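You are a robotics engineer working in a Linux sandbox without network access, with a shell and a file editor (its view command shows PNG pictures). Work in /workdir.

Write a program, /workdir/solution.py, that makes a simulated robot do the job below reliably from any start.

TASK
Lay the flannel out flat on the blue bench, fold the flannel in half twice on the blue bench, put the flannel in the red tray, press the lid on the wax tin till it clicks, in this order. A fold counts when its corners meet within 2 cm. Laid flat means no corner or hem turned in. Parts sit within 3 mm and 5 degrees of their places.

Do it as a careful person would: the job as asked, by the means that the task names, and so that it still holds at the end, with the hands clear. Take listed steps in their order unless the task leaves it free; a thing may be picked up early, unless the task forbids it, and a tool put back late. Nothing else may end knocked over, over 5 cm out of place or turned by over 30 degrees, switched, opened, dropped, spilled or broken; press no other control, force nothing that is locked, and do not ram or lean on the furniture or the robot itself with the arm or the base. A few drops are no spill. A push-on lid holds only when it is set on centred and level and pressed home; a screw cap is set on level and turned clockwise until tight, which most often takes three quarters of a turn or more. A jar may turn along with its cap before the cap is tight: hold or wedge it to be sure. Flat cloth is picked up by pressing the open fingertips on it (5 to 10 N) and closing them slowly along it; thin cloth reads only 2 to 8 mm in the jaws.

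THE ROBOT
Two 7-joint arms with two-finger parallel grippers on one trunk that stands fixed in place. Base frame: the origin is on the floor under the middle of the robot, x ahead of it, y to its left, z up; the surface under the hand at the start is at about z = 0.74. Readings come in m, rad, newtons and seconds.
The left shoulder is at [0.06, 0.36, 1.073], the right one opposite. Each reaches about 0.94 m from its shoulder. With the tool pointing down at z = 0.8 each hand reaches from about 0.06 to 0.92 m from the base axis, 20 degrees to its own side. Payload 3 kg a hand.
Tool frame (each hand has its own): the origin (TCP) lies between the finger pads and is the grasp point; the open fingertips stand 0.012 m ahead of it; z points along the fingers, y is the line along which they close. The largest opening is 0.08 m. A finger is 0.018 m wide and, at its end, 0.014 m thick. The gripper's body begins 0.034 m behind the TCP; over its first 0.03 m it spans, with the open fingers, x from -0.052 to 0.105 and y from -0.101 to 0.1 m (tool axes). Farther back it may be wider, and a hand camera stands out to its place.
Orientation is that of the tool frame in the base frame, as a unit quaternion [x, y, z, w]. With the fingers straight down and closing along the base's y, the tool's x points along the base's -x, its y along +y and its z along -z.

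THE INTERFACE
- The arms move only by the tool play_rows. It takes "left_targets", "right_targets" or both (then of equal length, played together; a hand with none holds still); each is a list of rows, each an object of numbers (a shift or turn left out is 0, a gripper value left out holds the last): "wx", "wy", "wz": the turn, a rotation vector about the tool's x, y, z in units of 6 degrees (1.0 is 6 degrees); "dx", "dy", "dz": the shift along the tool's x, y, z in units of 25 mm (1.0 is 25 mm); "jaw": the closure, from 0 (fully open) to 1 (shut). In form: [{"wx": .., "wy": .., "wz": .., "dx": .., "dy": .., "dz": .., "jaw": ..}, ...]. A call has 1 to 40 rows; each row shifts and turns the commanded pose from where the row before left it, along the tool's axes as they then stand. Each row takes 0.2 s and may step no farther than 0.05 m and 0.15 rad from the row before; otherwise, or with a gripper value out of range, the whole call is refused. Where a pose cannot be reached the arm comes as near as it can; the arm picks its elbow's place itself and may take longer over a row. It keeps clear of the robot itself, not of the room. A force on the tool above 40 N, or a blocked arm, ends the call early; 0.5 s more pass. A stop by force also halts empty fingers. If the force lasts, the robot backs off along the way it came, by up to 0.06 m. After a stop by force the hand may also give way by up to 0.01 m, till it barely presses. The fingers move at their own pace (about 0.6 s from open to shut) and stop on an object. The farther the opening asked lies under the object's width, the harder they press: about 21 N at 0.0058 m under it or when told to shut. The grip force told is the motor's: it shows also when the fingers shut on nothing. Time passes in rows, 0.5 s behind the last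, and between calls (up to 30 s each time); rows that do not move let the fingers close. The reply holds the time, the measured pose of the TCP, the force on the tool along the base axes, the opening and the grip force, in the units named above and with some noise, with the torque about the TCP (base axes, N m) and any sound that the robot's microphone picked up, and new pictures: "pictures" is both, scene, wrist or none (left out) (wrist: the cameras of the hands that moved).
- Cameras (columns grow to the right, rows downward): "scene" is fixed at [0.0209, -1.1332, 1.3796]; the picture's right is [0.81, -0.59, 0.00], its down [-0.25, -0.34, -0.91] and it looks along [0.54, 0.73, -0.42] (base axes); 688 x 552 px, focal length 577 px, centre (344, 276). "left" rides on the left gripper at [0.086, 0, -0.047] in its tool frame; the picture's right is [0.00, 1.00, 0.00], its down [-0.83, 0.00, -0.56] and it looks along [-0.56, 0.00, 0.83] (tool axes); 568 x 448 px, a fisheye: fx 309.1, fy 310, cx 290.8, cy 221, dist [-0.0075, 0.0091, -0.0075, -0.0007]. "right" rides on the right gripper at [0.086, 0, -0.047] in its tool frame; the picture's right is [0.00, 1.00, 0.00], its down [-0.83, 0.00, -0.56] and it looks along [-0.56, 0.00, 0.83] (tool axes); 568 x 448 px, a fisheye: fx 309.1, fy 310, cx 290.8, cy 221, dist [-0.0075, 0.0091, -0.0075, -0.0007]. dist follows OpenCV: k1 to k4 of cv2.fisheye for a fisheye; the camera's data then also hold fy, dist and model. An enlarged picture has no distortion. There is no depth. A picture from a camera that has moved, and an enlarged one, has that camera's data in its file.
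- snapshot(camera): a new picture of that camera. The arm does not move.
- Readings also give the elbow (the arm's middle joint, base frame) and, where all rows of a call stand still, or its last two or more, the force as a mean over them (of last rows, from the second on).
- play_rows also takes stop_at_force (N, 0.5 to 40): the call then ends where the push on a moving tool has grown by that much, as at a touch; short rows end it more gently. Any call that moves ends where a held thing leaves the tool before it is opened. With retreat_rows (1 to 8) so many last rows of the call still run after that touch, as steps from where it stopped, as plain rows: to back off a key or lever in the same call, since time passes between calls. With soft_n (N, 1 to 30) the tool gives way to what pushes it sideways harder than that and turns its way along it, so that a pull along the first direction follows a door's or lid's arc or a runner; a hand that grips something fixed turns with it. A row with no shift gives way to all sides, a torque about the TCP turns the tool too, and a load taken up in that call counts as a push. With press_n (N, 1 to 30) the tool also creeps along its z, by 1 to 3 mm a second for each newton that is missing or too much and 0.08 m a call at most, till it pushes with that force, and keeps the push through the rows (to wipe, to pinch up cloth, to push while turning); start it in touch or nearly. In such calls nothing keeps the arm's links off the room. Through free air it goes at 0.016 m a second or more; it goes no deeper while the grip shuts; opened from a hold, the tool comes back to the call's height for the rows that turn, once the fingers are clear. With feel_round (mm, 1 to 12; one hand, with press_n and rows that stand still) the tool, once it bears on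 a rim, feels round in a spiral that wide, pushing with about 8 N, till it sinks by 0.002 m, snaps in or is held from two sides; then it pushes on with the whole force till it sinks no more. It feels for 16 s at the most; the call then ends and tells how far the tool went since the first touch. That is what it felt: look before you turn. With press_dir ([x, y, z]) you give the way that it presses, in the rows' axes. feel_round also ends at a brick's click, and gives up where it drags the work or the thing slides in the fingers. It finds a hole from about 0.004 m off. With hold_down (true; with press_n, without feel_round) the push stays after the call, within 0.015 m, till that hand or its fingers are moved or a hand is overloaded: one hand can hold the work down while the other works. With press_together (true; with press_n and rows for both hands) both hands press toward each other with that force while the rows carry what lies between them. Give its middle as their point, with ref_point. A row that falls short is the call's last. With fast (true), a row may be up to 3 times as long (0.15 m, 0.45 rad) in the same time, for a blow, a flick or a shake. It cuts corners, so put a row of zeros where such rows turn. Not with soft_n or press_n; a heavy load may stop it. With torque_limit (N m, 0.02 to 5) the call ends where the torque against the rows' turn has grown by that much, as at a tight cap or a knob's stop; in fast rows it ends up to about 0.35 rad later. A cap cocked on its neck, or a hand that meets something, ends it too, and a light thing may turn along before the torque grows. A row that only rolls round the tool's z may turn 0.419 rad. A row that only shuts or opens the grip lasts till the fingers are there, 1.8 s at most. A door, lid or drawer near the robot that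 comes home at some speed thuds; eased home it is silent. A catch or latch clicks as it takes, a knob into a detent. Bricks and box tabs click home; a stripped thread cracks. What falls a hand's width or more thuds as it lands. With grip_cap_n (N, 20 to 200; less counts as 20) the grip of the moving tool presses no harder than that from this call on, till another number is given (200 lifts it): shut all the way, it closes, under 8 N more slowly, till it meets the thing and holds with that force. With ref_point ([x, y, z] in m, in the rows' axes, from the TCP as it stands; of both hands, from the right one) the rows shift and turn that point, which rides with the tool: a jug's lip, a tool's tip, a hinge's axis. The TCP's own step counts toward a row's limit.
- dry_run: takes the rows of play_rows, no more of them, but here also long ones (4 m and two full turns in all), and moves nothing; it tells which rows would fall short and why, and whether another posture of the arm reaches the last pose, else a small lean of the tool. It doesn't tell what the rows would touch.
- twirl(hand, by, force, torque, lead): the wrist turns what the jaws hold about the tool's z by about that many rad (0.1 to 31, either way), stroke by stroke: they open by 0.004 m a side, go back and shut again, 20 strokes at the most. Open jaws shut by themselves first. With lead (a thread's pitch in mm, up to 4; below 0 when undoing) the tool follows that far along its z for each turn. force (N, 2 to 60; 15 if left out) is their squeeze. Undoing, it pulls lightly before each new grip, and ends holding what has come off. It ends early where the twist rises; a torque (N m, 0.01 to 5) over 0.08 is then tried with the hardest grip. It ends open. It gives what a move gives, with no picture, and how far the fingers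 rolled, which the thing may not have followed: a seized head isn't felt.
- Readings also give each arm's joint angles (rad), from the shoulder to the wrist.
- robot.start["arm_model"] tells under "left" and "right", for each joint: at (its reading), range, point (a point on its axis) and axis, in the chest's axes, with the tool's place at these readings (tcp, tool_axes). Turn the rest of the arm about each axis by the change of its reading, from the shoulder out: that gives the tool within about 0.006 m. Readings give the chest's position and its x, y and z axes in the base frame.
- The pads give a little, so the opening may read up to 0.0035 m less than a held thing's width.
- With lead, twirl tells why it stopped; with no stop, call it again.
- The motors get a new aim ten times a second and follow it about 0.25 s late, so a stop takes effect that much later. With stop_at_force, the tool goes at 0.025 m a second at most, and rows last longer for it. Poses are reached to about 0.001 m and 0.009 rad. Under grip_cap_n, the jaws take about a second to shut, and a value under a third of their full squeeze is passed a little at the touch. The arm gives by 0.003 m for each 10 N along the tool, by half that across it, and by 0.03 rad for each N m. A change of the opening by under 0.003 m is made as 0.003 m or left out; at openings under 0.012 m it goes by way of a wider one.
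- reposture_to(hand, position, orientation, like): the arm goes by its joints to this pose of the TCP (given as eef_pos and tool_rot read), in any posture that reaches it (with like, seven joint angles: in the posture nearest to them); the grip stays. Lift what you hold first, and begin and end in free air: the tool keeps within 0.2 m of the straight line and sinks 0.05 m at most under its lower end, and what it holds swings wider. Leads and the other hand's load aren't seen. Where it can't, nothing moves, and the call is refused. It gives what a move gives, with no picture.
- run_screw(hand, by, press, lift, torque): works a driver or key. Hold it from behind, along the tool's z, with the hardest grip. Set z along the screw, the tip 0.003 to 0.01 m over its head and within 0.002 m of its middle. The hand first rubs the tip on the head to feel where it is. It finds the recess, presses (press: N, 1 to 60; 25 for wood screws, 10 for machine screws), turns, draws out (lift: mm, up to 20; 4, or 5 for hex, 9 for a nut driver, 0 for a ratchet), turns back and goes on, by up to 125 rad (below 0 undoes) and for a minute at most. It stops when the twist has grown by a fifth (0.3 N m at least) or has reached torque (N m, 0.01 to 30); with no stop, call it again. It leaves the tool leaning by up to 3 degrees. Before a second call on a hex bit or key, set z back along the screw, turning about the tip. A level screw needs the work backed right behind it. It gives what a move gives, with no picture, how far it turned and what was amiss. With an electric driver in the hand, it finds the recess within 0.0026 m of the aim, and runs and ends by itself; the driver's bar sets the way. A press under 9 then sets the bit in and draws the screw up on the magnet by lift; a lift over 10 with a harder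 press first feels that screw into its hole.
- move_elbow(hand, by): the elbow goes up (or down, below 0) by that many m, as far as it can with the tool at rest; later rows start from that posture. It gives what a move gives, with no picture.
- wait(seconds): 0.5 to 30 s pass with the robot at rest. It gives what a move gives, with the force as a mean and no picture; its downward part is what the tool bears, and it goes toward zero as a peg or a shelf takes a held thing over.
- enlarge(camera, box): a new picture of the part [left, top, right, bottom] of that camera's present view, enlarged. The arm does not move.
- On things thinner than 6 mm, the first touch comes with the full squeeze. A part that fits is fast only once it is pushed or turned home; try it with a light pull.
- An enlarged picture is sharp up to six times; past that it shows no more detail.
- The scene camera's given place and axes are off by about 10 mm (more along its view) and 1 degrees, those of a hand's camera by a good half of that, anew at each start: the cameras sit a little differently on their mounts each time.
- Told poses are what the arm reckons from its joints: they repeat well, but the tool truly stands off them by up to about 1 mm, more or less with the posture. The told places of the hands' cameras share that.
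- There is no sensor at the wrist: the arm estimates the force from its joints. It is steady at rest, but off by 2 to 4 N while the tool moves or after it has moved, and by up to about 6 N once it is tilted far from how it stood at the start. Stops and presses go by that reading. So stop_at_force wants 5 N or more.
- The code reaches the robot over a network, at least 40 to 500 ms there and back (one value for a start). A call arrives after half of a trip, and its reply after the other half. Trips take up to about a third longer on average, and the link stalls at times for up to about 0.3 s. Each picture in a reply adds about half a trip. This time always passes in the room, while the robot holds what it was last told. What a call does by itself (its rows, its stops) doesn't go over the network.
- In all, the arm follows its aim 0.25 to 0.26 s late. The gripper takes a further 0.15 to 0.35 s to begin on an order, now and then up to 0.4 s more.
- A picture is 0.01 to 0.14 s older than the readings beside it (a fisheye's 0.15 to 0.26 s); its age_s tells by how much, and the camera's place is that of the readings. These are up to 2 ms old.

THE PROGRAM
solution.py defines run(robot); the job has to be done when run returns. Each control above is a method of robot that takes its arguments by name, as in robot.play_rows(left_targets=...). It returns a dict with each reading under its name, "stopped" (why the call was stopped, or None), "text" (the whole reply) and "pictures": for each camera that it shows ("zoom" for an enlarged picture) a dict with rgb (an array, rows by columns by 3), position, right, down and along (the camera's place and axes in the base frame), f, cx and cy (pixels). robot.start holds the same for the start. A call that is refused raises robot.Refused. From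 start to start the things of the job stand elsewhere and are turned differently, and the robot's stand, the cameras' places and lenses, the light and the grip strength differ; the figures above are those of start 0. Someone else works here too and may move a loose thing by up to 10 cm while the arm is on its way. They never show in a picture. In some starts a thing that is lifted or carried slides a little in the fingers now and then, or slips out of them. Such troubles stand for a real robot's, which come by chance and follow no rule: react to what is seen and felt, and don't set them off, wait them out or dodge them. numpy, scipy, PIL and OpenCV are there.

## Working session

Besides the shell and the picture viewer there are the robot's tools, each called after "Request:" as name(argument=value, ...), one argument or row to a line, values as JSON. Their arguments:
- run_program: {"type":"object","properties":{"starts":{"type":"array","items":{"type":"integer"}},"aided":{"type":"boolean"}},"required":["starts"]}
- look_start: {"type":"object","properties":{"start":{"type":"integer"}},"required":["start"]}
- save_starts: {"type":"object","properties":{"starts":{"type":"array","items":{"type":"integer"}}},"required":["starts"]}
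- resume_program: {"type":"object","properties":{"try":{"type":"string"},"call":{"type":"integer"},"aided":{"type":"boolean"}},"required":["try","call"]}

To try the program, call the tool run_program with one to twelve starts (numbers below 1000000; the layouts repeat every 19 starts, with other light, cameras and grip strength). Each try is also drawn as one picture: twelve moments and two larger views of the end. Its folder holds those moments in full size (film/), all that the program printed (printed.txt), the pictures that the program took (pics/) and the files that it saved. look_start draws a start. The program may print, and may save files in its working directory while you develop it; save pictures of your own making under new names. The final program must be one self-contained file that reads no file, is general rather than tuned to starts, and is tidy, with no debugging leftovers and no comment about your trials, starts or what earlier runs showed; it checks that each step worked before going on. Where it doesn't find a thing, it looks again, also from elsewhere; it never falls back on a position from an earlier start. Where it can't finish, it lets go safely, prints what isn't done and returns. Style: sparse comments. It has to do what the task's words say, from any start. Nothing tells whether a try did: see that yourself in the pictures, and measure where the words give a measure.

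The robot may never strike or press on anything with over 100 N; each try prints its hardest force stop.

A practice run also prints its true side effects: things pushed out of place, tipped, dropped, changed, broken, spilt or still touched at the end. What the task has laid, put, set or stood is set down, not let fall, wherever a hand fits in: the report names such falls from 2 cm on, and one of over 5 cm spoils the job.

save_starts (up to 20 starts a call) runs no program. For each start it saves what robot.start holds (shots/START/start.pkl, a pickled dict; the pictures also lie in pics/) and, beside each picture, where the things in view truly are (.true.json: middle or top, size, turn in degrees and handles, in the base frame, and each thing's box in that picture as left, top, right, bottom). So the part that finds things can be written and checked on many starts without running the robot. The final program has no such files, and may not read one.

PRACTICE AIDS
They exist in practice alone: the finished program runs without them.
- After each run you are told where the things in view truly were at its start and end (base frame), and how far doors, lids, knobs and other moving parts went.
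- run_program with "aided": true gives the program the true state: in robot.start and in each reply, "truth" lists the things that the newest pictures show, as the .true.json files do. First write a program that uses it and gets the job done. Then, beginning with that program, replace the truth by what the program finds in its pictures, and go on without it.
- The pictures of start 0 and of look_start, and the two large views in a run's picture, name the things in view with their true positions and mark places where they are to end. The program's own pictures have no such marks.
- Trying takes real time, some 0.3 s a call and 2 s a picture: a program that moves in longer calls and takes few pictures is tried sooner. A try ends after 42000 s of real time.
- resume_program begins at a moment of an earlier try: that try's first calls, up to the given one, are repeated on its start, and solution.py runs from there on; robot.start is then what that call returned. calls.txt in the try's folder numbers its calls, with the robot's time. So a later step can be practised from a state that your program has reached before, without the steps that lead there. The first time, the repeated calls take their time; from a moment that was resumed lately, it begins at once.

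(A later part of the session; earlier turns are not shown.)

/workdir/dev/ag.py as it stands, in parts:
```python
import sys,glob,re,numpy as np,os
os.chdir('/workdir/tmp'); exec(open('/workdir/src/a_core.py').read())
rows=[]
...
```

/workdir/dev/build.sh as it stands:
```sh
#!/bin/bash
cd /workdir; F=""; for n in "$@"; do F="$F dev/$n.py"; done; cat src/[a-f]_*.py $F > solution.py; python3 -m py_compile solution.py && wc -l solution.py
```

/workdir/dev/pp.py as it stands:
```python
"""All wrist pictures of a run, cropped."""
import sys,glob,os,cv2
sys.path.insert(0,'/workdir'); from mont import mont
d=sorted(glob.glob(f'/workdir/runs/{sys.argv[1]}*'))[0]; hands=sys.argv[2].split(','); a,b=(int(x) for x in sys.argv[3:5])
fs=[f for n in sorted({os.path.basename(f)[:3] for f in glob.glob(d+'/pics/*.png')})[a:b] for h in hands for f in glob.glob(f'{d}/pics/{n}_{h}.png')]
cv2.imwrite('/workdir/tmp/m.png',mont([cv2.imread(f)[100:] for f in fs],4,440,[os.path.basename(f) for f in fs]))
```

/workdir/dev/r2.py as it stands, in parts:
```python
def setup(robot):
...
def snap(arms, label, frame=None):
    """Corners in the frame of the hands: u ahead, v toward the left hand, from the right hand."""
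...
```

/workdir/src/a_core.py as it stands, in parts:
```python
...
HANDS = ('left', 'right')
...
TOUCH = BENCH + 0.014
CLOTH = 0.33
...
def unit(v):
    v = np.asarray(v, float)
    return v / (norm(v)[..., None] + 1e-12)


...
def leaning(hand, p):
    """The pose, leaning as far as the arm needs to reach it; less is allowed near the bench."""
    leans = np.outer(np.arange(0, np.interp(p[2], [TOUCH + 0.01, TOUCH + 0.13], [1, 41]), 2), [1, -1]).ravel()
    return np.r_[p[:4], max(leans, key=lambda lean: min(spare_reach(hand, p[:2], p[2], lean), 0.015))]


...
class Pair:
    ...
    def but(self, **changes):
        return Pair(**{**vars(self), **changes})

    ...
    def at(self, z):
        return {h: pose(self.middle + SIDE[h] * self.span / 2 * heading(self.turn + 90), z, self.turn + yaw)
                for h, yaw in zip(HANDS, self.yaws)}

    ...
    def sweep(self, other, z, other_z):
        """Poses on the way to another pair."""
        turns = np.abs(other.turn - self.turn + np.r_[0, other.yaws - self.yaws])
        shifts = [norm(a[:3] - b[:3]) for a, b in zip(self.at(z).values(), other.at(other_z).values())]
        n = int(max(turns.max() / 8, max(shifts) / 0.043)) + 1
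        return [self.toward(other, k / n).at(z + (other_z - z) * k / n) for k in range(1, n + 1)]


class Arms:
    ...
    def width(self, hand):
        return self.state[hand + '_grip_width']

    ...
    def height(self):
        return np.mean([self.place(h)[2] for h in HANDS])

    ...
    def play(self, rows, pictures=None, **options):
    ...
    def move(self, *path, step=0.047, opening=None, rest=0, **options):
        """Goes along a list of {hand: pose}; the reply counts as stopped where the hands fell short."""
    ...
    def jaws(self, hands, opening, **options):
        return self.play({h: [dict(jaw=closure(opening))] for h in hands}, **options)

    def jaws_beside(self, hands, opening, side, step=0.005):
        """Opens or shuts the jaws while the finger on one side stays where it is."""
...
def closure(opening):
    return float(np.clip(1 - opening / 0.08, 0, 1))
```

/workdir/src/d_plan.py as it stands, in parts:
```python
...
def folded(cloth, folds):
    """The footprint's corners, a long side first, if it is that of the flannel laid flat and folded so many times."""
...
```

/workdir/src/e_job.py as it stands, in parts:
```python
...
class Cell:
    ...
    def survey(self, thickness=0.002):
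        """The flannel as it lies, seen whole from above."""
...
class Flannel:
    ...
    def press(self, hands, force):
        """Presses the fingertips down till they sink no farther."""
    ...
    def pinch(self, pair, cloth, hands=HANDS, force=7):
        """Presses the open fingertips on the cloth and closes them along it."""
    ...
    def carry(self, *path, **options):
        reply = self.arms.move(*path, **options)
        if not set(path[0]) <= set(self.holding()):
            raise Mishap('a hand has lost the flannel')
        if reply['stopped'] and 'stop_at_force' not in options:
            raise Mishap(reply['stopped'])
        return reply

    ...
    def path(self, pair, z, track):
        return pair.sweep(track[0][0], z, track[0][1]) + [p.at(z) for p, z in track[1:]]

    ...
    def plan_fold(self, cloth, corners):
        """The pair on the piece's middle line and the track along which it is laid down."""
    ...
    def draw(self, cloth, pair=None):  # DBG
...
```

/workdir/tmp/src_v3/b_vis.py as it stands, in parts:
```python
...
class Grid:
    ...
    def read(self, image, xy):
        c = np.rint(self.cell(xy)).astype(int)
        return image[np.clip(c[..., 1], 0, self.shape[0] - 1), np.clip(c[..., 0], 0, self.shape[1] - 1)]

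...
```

View /workdir/tmp/m.png

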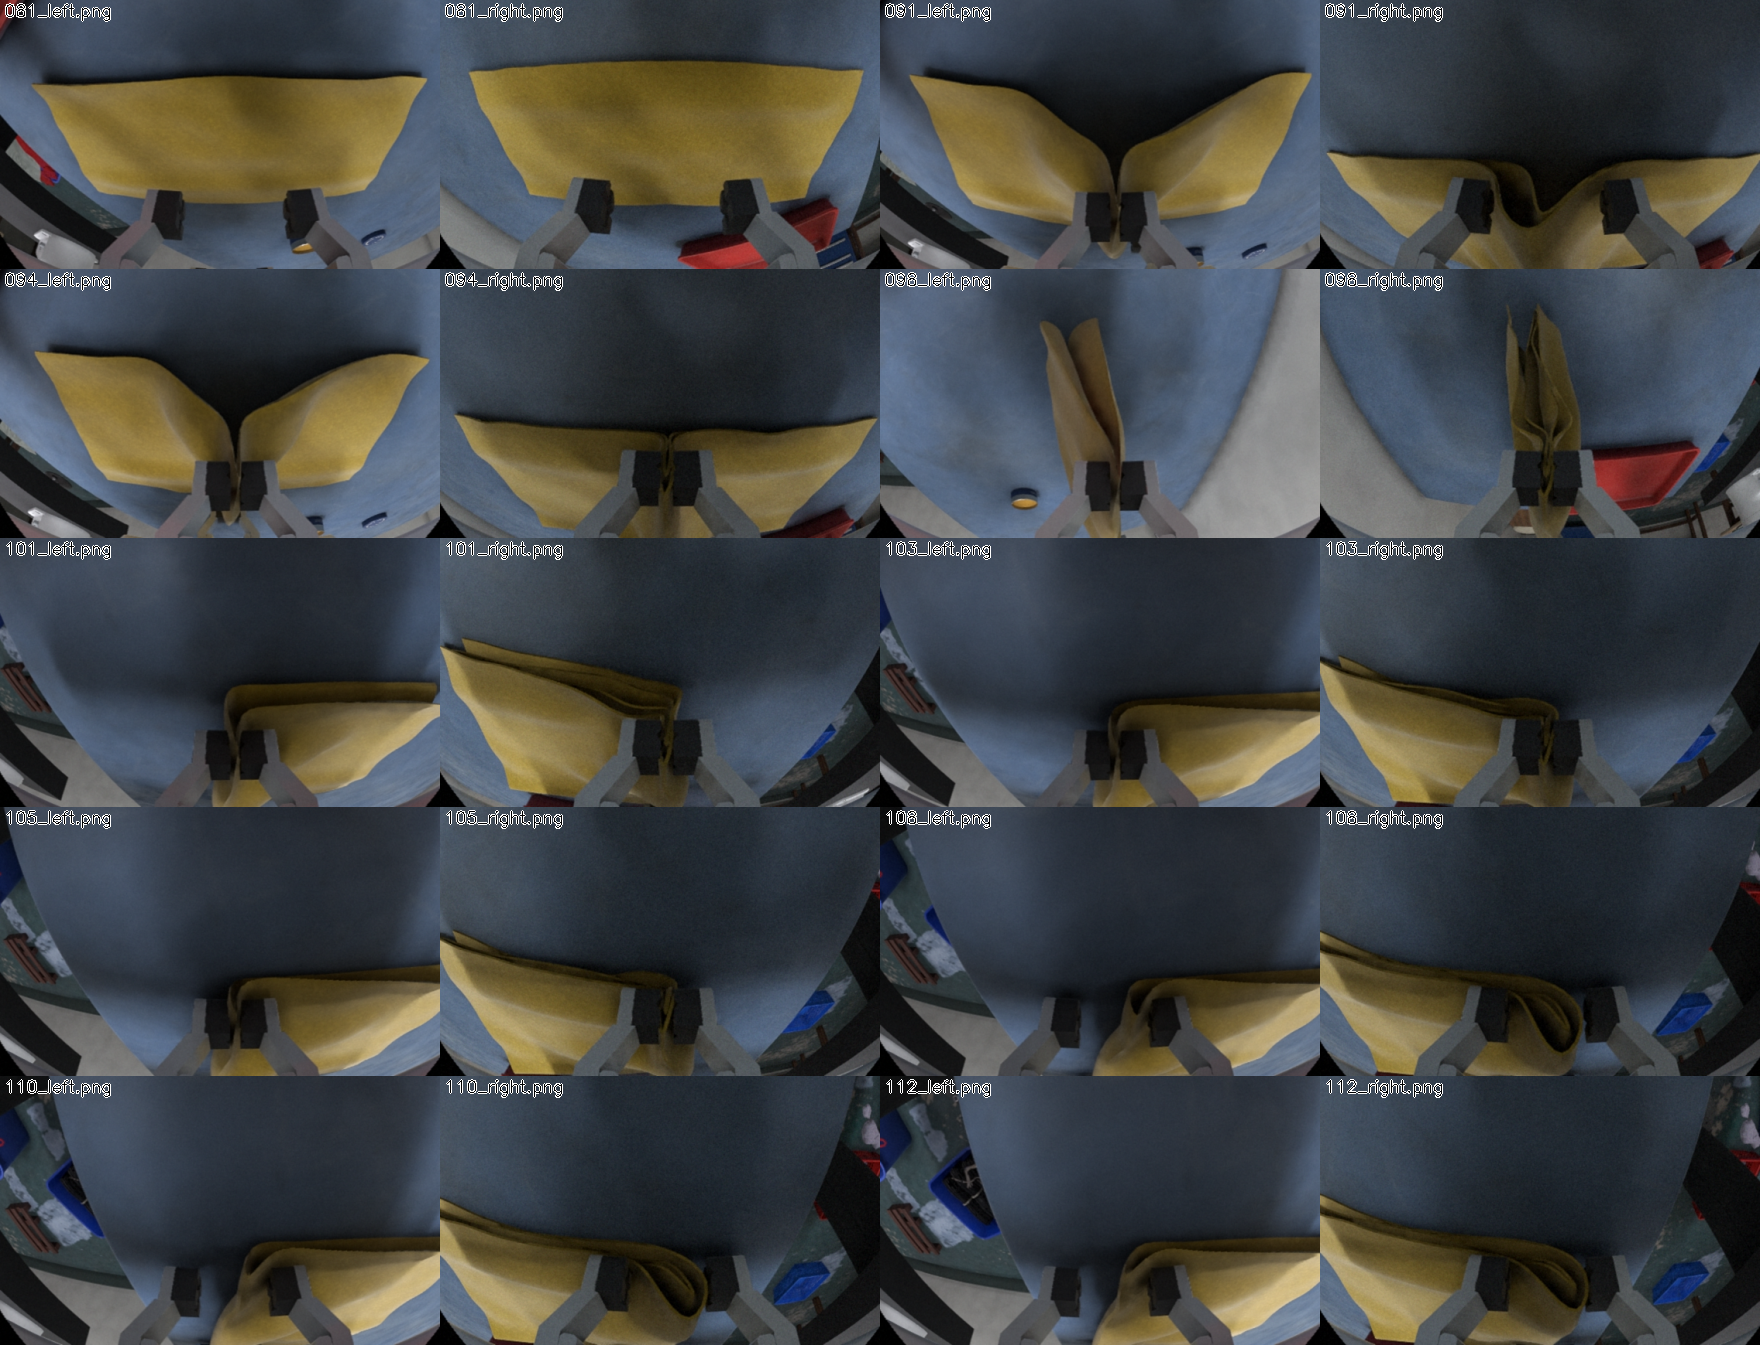

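View /workdir/runs/030_start32/film/06_167s.png

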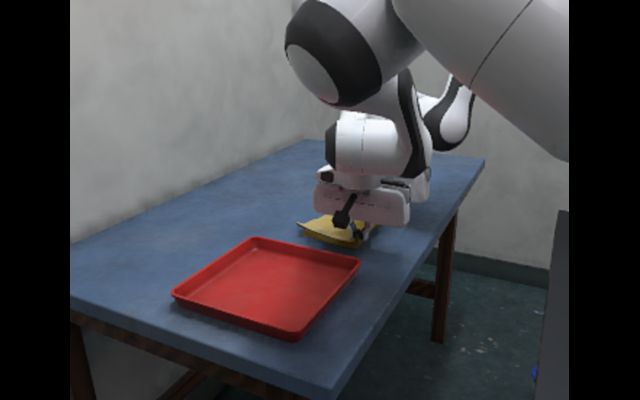

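```bash
cd /workdir; python3 - <<'E'
import re
p='src/a_core.py'; s=open(p).read()
s=s.replace("""    leans = np.outer(np.arange(0, np.interp(p[2], [TOUCH + 0.01, TOUCH + 0.13], [1, 41]), 2), [1, -1]).ravel()
""","""    if p[4]:
        return p
    leans = np.outer(np.arange(0, np.interp(p[2], [TOUCH + 0.01, TOUCH + 0.13], [1, 41]), 2), [1, -1]).ravel()
""")
open('tmp/a_lean.py','w').write(s)
E
cat > dev/r3.py <<'E'
_leaning = leaning
def leaning(hand, p):
    return p if FIXED else _leaning(hand, p)
FIXED = False


def tilted(pair, z, lean):
    return {h: np.r_[p[:4], lean] for h, p in pair.at(TOUCH + z).items()}


def arch_pinch(cell, f, arms, up=0.055, astride=0.015):
    cloth = cell.survey(0.006)
    pair, track = f.plan_fold(cloth, folded(cloth, 1))
    first, second = sorted(HANDS, key=lambda h: -pair.at(0)[h][:2] @ f.crease)
    f.pinch(pair, cloth, [first], 8)
    arms.move({second: pair.at(TOUCH + astride)[second], first: pair.at(TOUCH + 0.04)[first]})
    arms.move({first: pair.at(TOUCH + up)[first]}, step=0.02)
    arms.play({second: [dict(jaw=closure(o * (o > 0.016))) for o in np.linspace(arms.width(second), 0, 8)[1:]]}, grip_cap_n=20)
    arms.move(pair.at(TOUCH + 0.06))
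    return pair, track


def finish_tilt(cell, f, pair, track, lean=50, low=0.05):
    global FIXED
    arms = cell.arms
    f.carry(pair.at(TOUCH + 0.21), step=0.035)
    f.carry(*f.path(arms.pair(), arms.height(), track[:1]), rest=3); snap(arms, 'hang')
    end, ahead = track[-1][0], unit(track[-1][0].middle - track[0][0].middle)
    FIXED = True
    prof = [(0.24, 0.148, 0), (0.2, 0.138, 0.2), (0.16, 0.122, 0.45), (0.12, 0.098, 0.7), (0.08, 0.072, 0.9), (0.04, low, 1), (0.025, low, 1)]
    f.carry(*(tilted(end.but(middle=end.middle - d * ahead), z, k * lean) for d, z, k in prof), step=0.02); snap(arms, 'laid', end)
    arms.jaws(HANDS, 0.03); snap(arms, 'open', end)
    arms.move(*(tilted(end.but(middle=end.middle - d * ahead), z, k * lean) for d, z, k in ((-0.02, low + 0.01, 1), (-0.03, 0.12, 0))), step=0.02)
    FIXED = False
    cell.spot = end.middle - ahead * CLOTH / 4
    cloth = cell.survey(0.008); f.draw(cloth); print('accepted', folded(cloth, 2) is not None); snap(arms, 'end', end)
    print([l[:100] for l in open('log.txt') if l.startswith('SHAPE')][-1])
E
cat > dev/v1.py <<'E'
def run(robot):
    cell, f, arms = setup(robot)
    pair, track = arch_pinch(cell, f, arms)
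    finish_tilt(cell, f, pair, track)
E
dev/build.sh cal r2 r3 v1
```

```text
1661 solution.py
```

Request:
resume_program(
  try="025_start32",
  call=58,
  aided=true,
)

```text
start 32: the program ran to its end; ended at 179 s after 23 calls; force stops 0; side effects: none; picture: runs/031_start32/film.png
truly, at the start (base frame, m): flannel middle [0.578, -0.204, 0.761], its own corners [[0.602, -0.215, 0.741], [0.683, -0.254, 0.741], [0.61, -0.3, 0.741], [0.438, -0.132, 0.741]], 33% lying open; blue bench top [0.748, -0.3, 0.74], turned -90.0 degrees; red tray top [0.6, 0.13, 0.744], turned -90.0 degrees; wax tin middle [0.632, -0.435, 0.753], turned 69.0 degrees; wax tin lid middle [0.747, -0.594, 0.746], turned -99.0 degrees; red tray middle [0.6, 0.13, 0.755], turned -90.0 degrees
truly, at the end (base frame, m): flannel middle [0.563, -0.167, 0.745], its own corners [[0.633, -0.248, 0.742], [0.62, -0.256, 0.741], [0.641, -0.254, 0.744], [0.64, -0.247, 0.742]], 26% lying open; blue bench top [0.748, -0.3, 0.74], turned -90.0 degrees; red tray top [0.6, 0.13, 0.744], turned -90.0 degrees; wax tin middle [0.632, -0.435, 0.753], turned 69.0 degrees; wax tin lid middle [0.747, -0.594, 0.746], turned -99.0 degrees; red tray middle [0.6, 0.13, 0.755], turned -90.0 degrees
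hang   w 4.1 4.3 z 175 175 gap 22.1 u [-6. -8. 13. -5.] v [-12. -22. -18.  -8.] z [34. 45. 42. 34.]
laid   w 4.1 4.3 z 49 50 gap 21.5 u [149. 135. 154. 155.] v [-18. -25. -25. -17.] z [1. 1. 3. 1.]
open   w 30.0 30.2 z 49 50 gap 21.6 u [149. 136. 157. 156.] v [-17. -25. -23. -17.] z [1. 1. 3. 2.]
accepted True
end    w 45.1 45.4 z 327 326 gap 22.0 u [149. 136. 157. 156.] v [-17. -25. -23. -16.] z [2. 1. 4. 2.]
SHAPE 2 off [ 0.0051 -0.006   0.0039  0.0063] stray 0.0109 blunt 0.0124 skew 0.0043 area 0.259 [[0.4
```

```bash
cd /workdir; python3 dev/pp.py 031 left,right 2 12
```

```text
(no output)
```

View /workdir/tmp/m.png

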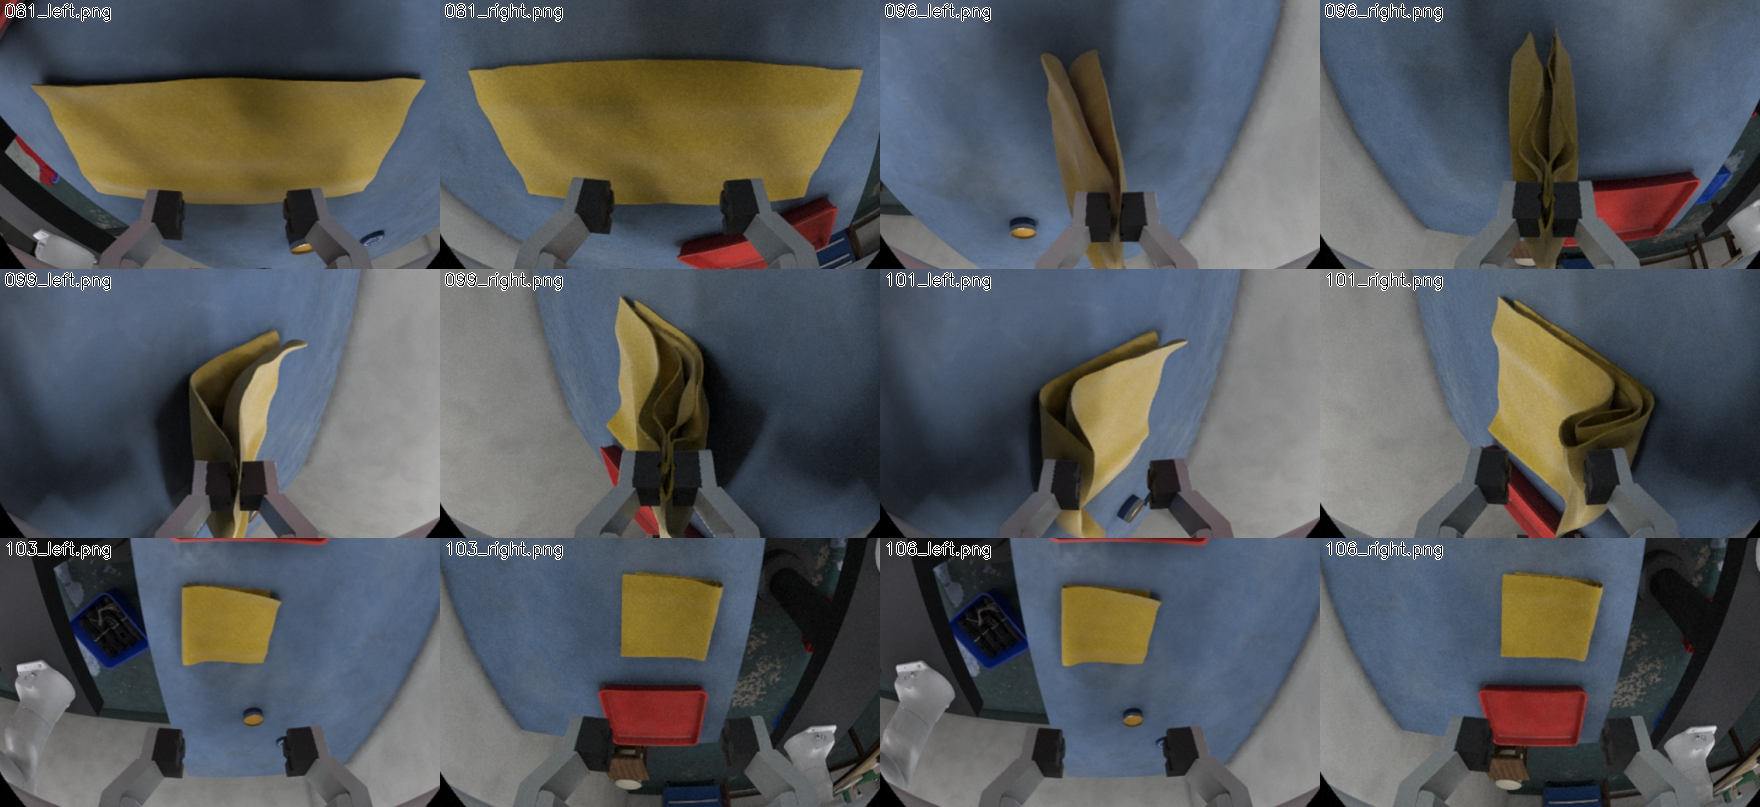

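```bash
cd /workdir; cat >> dev/r3.py <<'E'


def finish_iron(cell, f, pair, track):
    arms = cell.arms
    f.carry(pair.at(TOUCH + 0.21), step=0.035)
    f.carry(*f.path(arms.pair(), arms.height(), track[:1]), rest=3)
    end, ahead = track[-1][0], unit(track[-1][0].middle - track[0][0].middle)
    at = lambda d, z: end.but(middle=end.middle + d * ahead).at(TOUCH + z)
    f.carry(*(p.at(z) for p, z in track[1:]), step=0.02); snap(arms, 'laid', end)
    arms.jaws_beside(HANDS, 0.035, -ahead)
    arms.move(at(0.016, 0.045), step=0.015); snap(arms, 'free', end)
    arms.jaws(HANDS, 0)
    arms.move(at(0.008, 0.03), at(0.02, 0.014), step=0.006); snap(arms, 'half', end)
    arms.move(at(0.026, 0.004), step=0.005, stop_at_force=9)
    f.press(HANDS, 10); snap(arms, 'iron', end)
    arms.move(at(0.026, 0.05), step=0.015); snap(arms, 'off', end)
    cell.spot = end.middle - ahead * CLOTH / 4
    cloth = cell.survey(0.008); f.draw(cloth); print('accepted', folded(cloth, 2) is not None); snap(arms, 'end', end)
    print([l[:100] for l in open('log.txt') if l.startswith('SHAPE')][-1])
E
sed -i 's/finish_tilt/finish_iron/' dev/v1.py; dev/build.sh cal r2 r3 v1
```

```text
1680 solution.py
```

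Request:
resume_program(
  try="025_start32",
  call=58,
  aided=true,
)

```text
start 32: the program ran to its end; ended at 192 s after 30 calls; force stops 0; side effects: none; picture: runs/032_start32/film.png
truly, at the start (base frame, m): flannel middle [0.578, -0.204, 0.761], its own corners [[0.602, -0.215, 0.741], [0.683, -0.254, 0.741], [0.61, -0.3, 0.741], [0.438, -0.132, 0.741]], 33% lying open; blue bench top [0.748, -0.3, 0.74], turned -90.0 degrees; red tray top [0.6, 0.13, 0.744], turned -90.0 degrees; wax tin middle [0.632, -0.435, 0.753], turned 69.0 degrees; wax tin lid middle [0.747, -0.594, 0.746], turned -99.0 degrees; red tray middle [0.6, 0.13, 0.755], turned -90.0 degrees
truly, at the end (base frame, m): flannel middle [0.539, -0.165, 0.745], its own corners [[0.611, -0.243, 0.741], [0.532, -0.197, 0.741], [0.609, -0.253, 0.743], [0.617, -0.243, 0.742]], 26% lying open; blue bench top [0.748, -0.3, 0.74], turned -90.0 degrees; red tray top [0.6, 0.13, 0.744], turned -90.0 degrees; wax tin middle [0.632, -0.435, 0.753], turned 69.0 degrees; wax tin lid middle [0.747, -0.594, 0.746], turned -99.0 degrees; red tray middle [0.6, 0.13, 0.755], turned -90.0 degrees
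laid   w 4.3 4.6 z 13 13 gap 102.5 u [125.  48. 131. 131.] v [-13.  36. -24. -14.] z [1. 1. 5. 3.]
free   w 34.8 35.1 z 45 45 gap 103.2 u [127.  48. 134. 134.] v [-13.  34. -23. -13.] z [1. 1. 4. 3.]
half   w 0.0 0.0 z 14 14 gap 101.8 u [127.  48. 133. 133.] v [-13.  34. -22. -13.] z [1. 1. 4. 3.]
iron   w 0.0 0.0 z 3 3 gap 96.7 u [127.  48. 125. 133.] v [-12.  34. -22. -12.] z [1. 1. 3. 2.]
off    w 0.0 0.0 z 44 47 gap 96.7 u [127.  48. 125. 133.] v [-12.  34. -22. -12.] z [1. 1. 3. 2.]
accepted True
end    w 44.6 45.1 z 327 325 gap 96.7 u [127.  48. 125. 133.] v [-12.  34. -22. -12.] z [1. 1. 3. 2.]
SHAPE 2 off [ 0.009  -0.0039  0.0034  0.0045] stray 0.0077 blunt 0.0097 skew 0.0020 area 0.260 [[0.4
```

```bash
cd /workdir; python3 dev/pp.py 032 left,right 3 9
```

```text
(no output)
```

View /workdir/tmp/m.png

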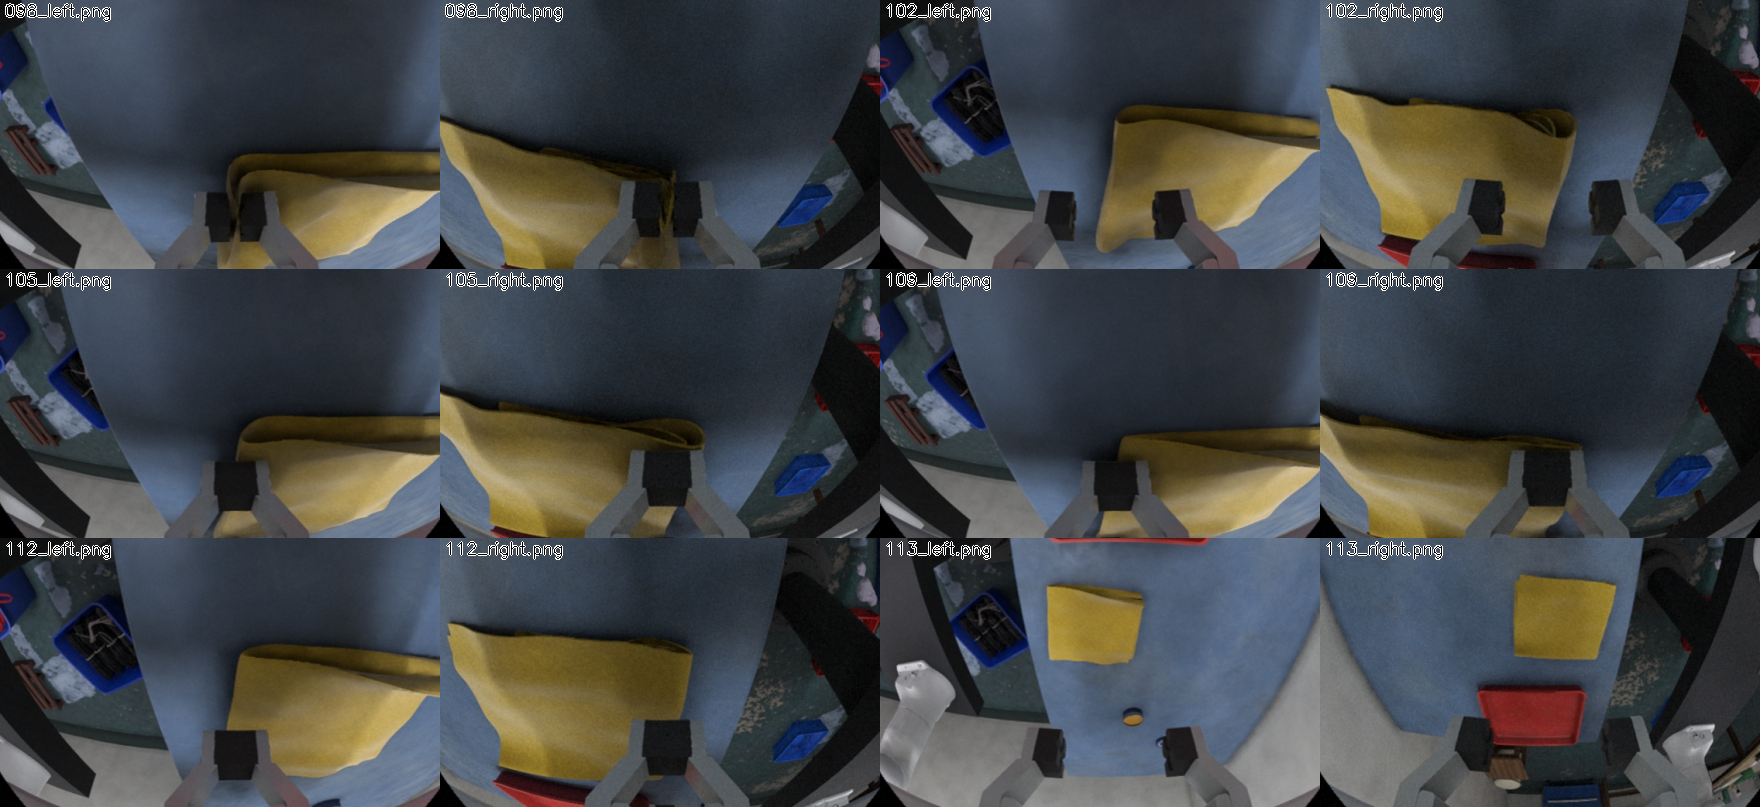

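```bash
cd /workdir; cat >> dev/r3.py <<'E'


def finish_edge(cell, f, pair, track, low=0.013):
    arms = cell.arms
    f.carry(pair.at(TOUCH + 0.21), step=0.035)
    end = track[-1][0].but(middle=[cell.bench.edge + 0.19, track[-1][0].middle[1]])
    ahead = np.array([1.0, 0])
    at = lambda d, z: end.but(middle=end.middle + d * ahead).at(TOUCH + z)
    f.carry(*arms.pair().sweep(end.but(middle=end.middle - 0.235 * ahead), TOUCH + 0.21, TOUCH + 0.21), rest=2); snap(arms, 'hang', end)
    f.carry(at(-0.235, 0.04), step=0.035)
    f.carry(at(-0.2, 0.025), at(-0.16, low), at(0, low), step=0.02); snap(arms, 'laid', end)
    arms.jaws_beside(HANDS, 0.035, -ahead)
    arms.move(at(0.016, 0.045), step=0.015); snap(arms, 'free', end)
    arms.jaws(HANDS, 0)
    arms.move(at(0.002, 0.03), at(0.012, 0.014), step=0.006)
    arms.move(at(0.017, 0.004), step=0.005, stop_at_force=9)
    f.press(HANDS, 10); snap(arms, 'iron', end)
    arms.move(at(0.017, 0.05), step=0.015)
    cell.spot = end.middle - ahead * CLOTH / 4
    cloth = cell.survey(0.008); f.draw(cloth); print('accepted', folded(cloth, 2) is not None); snap(arms, 'end', end)
    print([l[:100] for l in open('log.txt') if l.startswith('SHAPE')][-1])
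E
sed -i 's/finish_iron/finish_edge/' dev/v1.py; dev/build.sh cal r2 r3 v1
```

```text
1701 solution.py
```

Request:
resume_program(
  try="025_start32",
  call=58,
  aided=true,
)

```text
start 32: the program ran to its end; ended at 189 s after 31 calls; force stops 0; side effects: none; picture: runs/033_start32/film.png
truly, at the start (base frame, m): flannel middle [0.578, -0.204, 0.761], its own corners [[0.602, -0.215, 0.741], [0.683, -0.254, 0.741], [0.61, -0.3, 0.741], [0.438, -0.132, 0.741]], 33% lying open; blue bench top [0.748, -0.3, 0.74], turned -90.0 degrees; red tray top [0.6, 0.13, 0.744], turned -90.0 degrees; wax tin middle [0.632, -0.435, 0.753], turned 69.0 degrees; wax tin lid middle [0.747, -0.594, 0.746], turned -99.0 degrees; red tray middle [0.6, 0.13, 0.755], turned -90.0 degrees
truly, at the end (base frame, m): flannel middle [0.54, -0.167, 0.744], its own corners [[0.467, -0.253, 0.743], [0.473, -0.256, 0.745], [0.485, -0.258, 0.741], [0.467, -0.247, 0.741]], 27% lying open; blue bench top [0.748, -0.3, 0.74], turned -90.0 degrees; red tray top [0.6, 0.13, 0.744], turned -90.0 degrees; wax tin middle [0.632, -0.435, 0.753], turned 69.0 degrees; wax tin lid middle [0.747, -0.594, 0.746], turned -99.0 degrees; red tray middle [0.6, 0.13, 0.755], turned -90.0 degrees
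hang   w 4.3 4.3 z 208 209 gap 31.4 u [-247. -249. -224. -248.] v [-13. -22. -20.  -3.] z [70. 79. 78. 67.]
laid   w 4.3 4.3 z 12 15 gap 21.5 u [-129. -129. -111. -130.] v [-22. -22. -27. -17.] z [3. 4. 1. 1.]
free   w 35.4 35.4 z 46 44 gap 20.6 u [-129. -129. -111. -129.] v [-22. -22. -27. -17.] z [3. 4. 1. 1.]
iron   w 0.0 0.0 z 3 3 gap 21.1 u [-129. -123. -111. -129.] v [-21. -25. -27. -16.] z [3. 5. 1. 1.]
accepted True
end    w 45.1 45.1 z 327 326 gap 21.1 u [-129. -123. -111. -129.] v [-22. -25. -27. -16.] z [3. 5. 1. 1.]
SHAPE 2 off [ 0.0079 -0.0023  0.0021 -0.0012] stray 0.0051 blunt 0.0072 skew 0.0028 area 0.257 [[0.4
```

```bash
cd /workdir; python3 dev/pp.py 033 left,right 3 9
```

```text
(no output)
```

View /workdir/tmp/m.png

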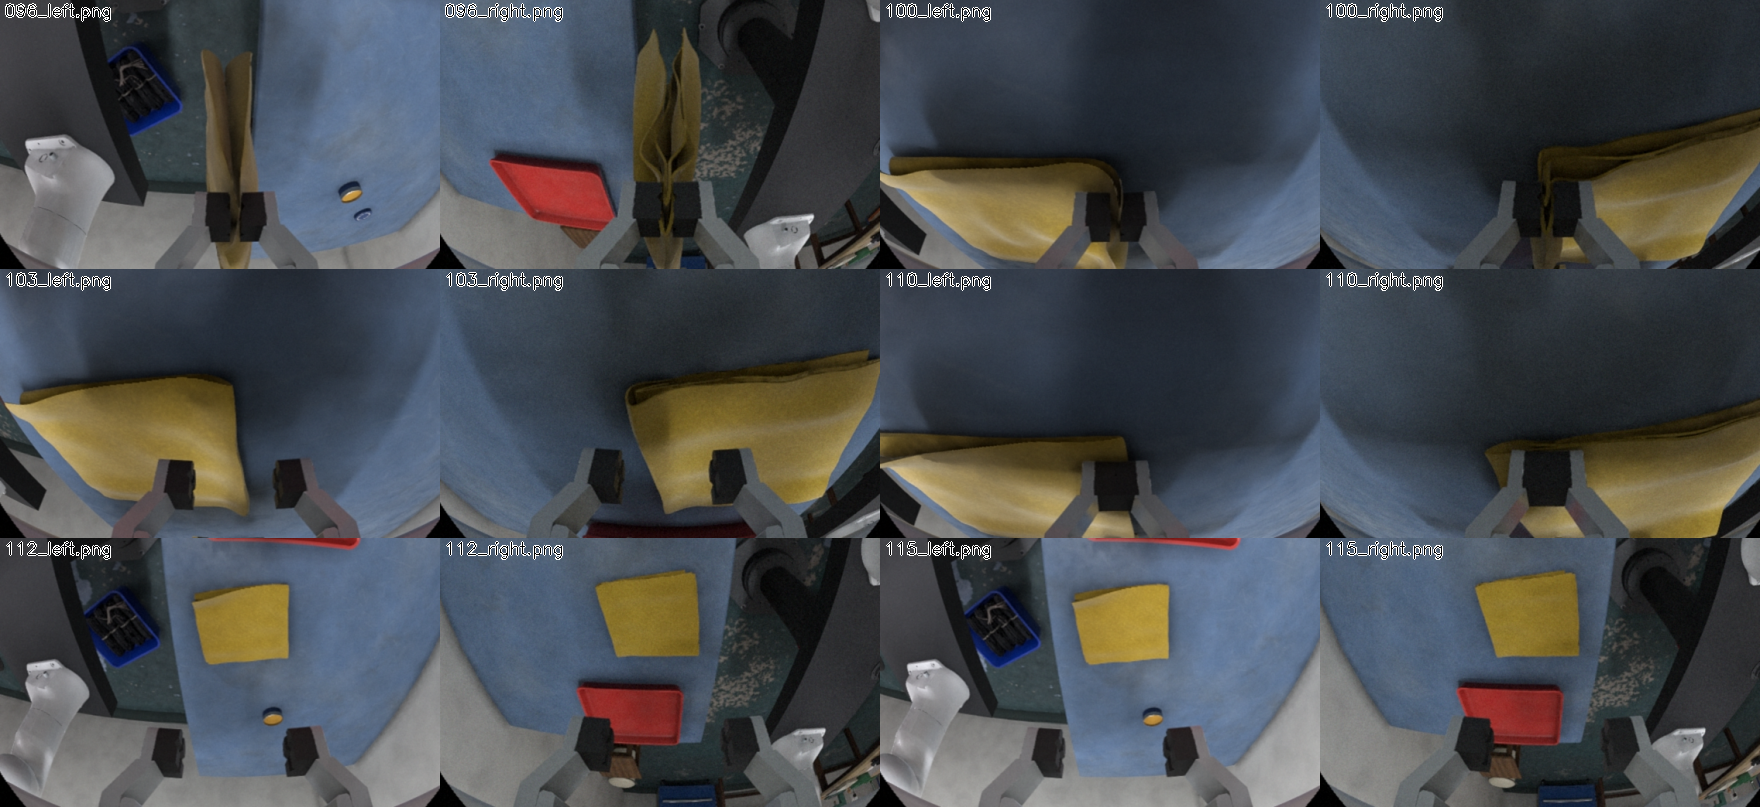

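```bash
cd /workdir; cat >> dev/r3.py <<'E'


def seat_pinch(cell, f, arms, up=0.055, astride=0.015, play=0.0105):
    cloth = cell.survey(0.006)
    pair, track = f.plan_fold(cloth, folded(cloth, 1))
    first, second = sorted(HANDS, key=lambda h: -pair.at(0)[h][:2] @ f.crease)
    f.pinch(pair, cloth, [first], 8)
    arms.move({second: pair.at(TOUCH + astride)[second], first: pair.at(TOUCH + 0.04)[first]})
    arms.move({first: pair.at(TOUCH + up)[first]}, step=0.02)
    arms.play({second: [dict(jaw=closure(o)) for o in (0.038, 0.031, 0.024, 0.017, play, play, play)]}, grip_cap_n=200); snap(arms, 'near')
    arms.move({first: pair.at(TOUCH + 0.012)[first], second: pair.at(TOUCH + 0.01)[second]}, step=0.02)
    arms.move(pair.at(TOUCH + 0.003), step=0.005, stop_at_force=9); snap(arms, 'down')
    f.press([second], 6)
    arms.jaws([second], 0, grip_cap_n=20); snap(arms, 'shut')
    arms.move(pair.at(TOUCH + 0.06))
    return pair, track
E
sed -i 's/arch_pinch/seat_pinch/' dev/v1.py; dev/build.sh cal r2 r3 v1
```

```text
1717 solution.py
```

Request:
resume_program(
  try="025_start32",
  call=58,
  aided=true,
)

```text
start 32: the program ran to its end; ended at 193 s after 38 calls; force stops 0; side effects: none; picture: runs/034_start32/film.png
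truly, at the start (base frame, m): flannel middle [0.578, -0.204, 0.761], its own corners [[0.602, -0.215, 0.741], [0.683, -0.254, 0.741], [0.61, -0.3, 0.741], [0.438, -0.132, 0.741]], 33% lying open; blue bench top [0.748, -0.3, 0.74], turned -90.0 degrees; red tray top [0.6, 0.13, 0.744], turned -90.0 degrees; wax tin middle [0.632, -0.435, 0.753], turned 69.0 degrees; wax tin lid middle [0.747, -0.594, 0.746], turned -99.0 degrees; red tray middle [0.6, 0.13, 0.755], turned -90.0 degrees
truly, at the end (base frame, m): flannel middle [0.54, -0.165, 0.744], its own corners [[0.471, -0.25, 0.744], [0.47, -0.251, 0.745], [0.474, -0.252, 0.741], [0.472, -0.25, 0.742]], 26% lying open; blue bench top [0.748, -0.3, 0.74], turned -90.0 degrees; red tray top [0.6, 0.13, 0.744], turned -90.0 degrees; wax tin middle [0.632, -0.435, 0.753], turned 69.0 degrees; wax tin lid middle [0.747, -0.594, 0.746], turned -99.0 degrees; red tray middle [0.6, 0.13, 0.755], turned -90.0 degrees
near   w 4.3 9.7 z 55 15 gap 274.6 u [-139. -135.  136.  136.] v [14.  5.  4. 10.] z [1. 1. 3. 1.]
down   w 4.3 10.0 z 2 5 gap 276.5 u [-140. -135.  137.  136.] v [ 6. -3.  0.  5.] z [1. 1. 3. 1.]
shut   w 4.3 4.9 z 2 3 gap 268.1 u [-133. -131.  135.  134.] v [-2. -8. -2.  4.] z [1. 1. 3. 1.]
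hang   w 4.3 4.9 z 210 209 gap 9.7 u [-237. -241. -232. -236.] v [ -9. -13. -16. -10.] z [76. 79. 77. 75.]
laid   w 4.3 4.9 z 13 14 gap 8.7 u [-125. -128. -121. -123.] v [-19. -20. -21. -19.] z [4. 6. 1. 2.]
free   w 35.4 35.1 z 45 45 gap 8.3 u [-126. -129. -122. -124.] v [-19. -19. -21. -19.] z [4. 5. 1. 2.]
iron   w 0.0 0.0 z 3 4 gap 5.7 u [-125. -126. -122. -124.] v [-19. -20. -21. -19.] z [4. 5. 1. 2.]
accepted True
end    w 45.1 45.1 z 326 326 gap 5.7 u [-125. -126. -122. -124.] v [-19. -20. -21. -19.] z [4. 5. 1. 2.]
SHAPE 2 off [ 0.0017 -0.0024  0.0005  0.0013] stray 0.0029 blunt 0.0042 skew 0.0133 area 0.253 [[0.4
```

```bash
cd /workdir; python3 dev/pp.py 034 left,right 3 9
```

```text
(no output)
```

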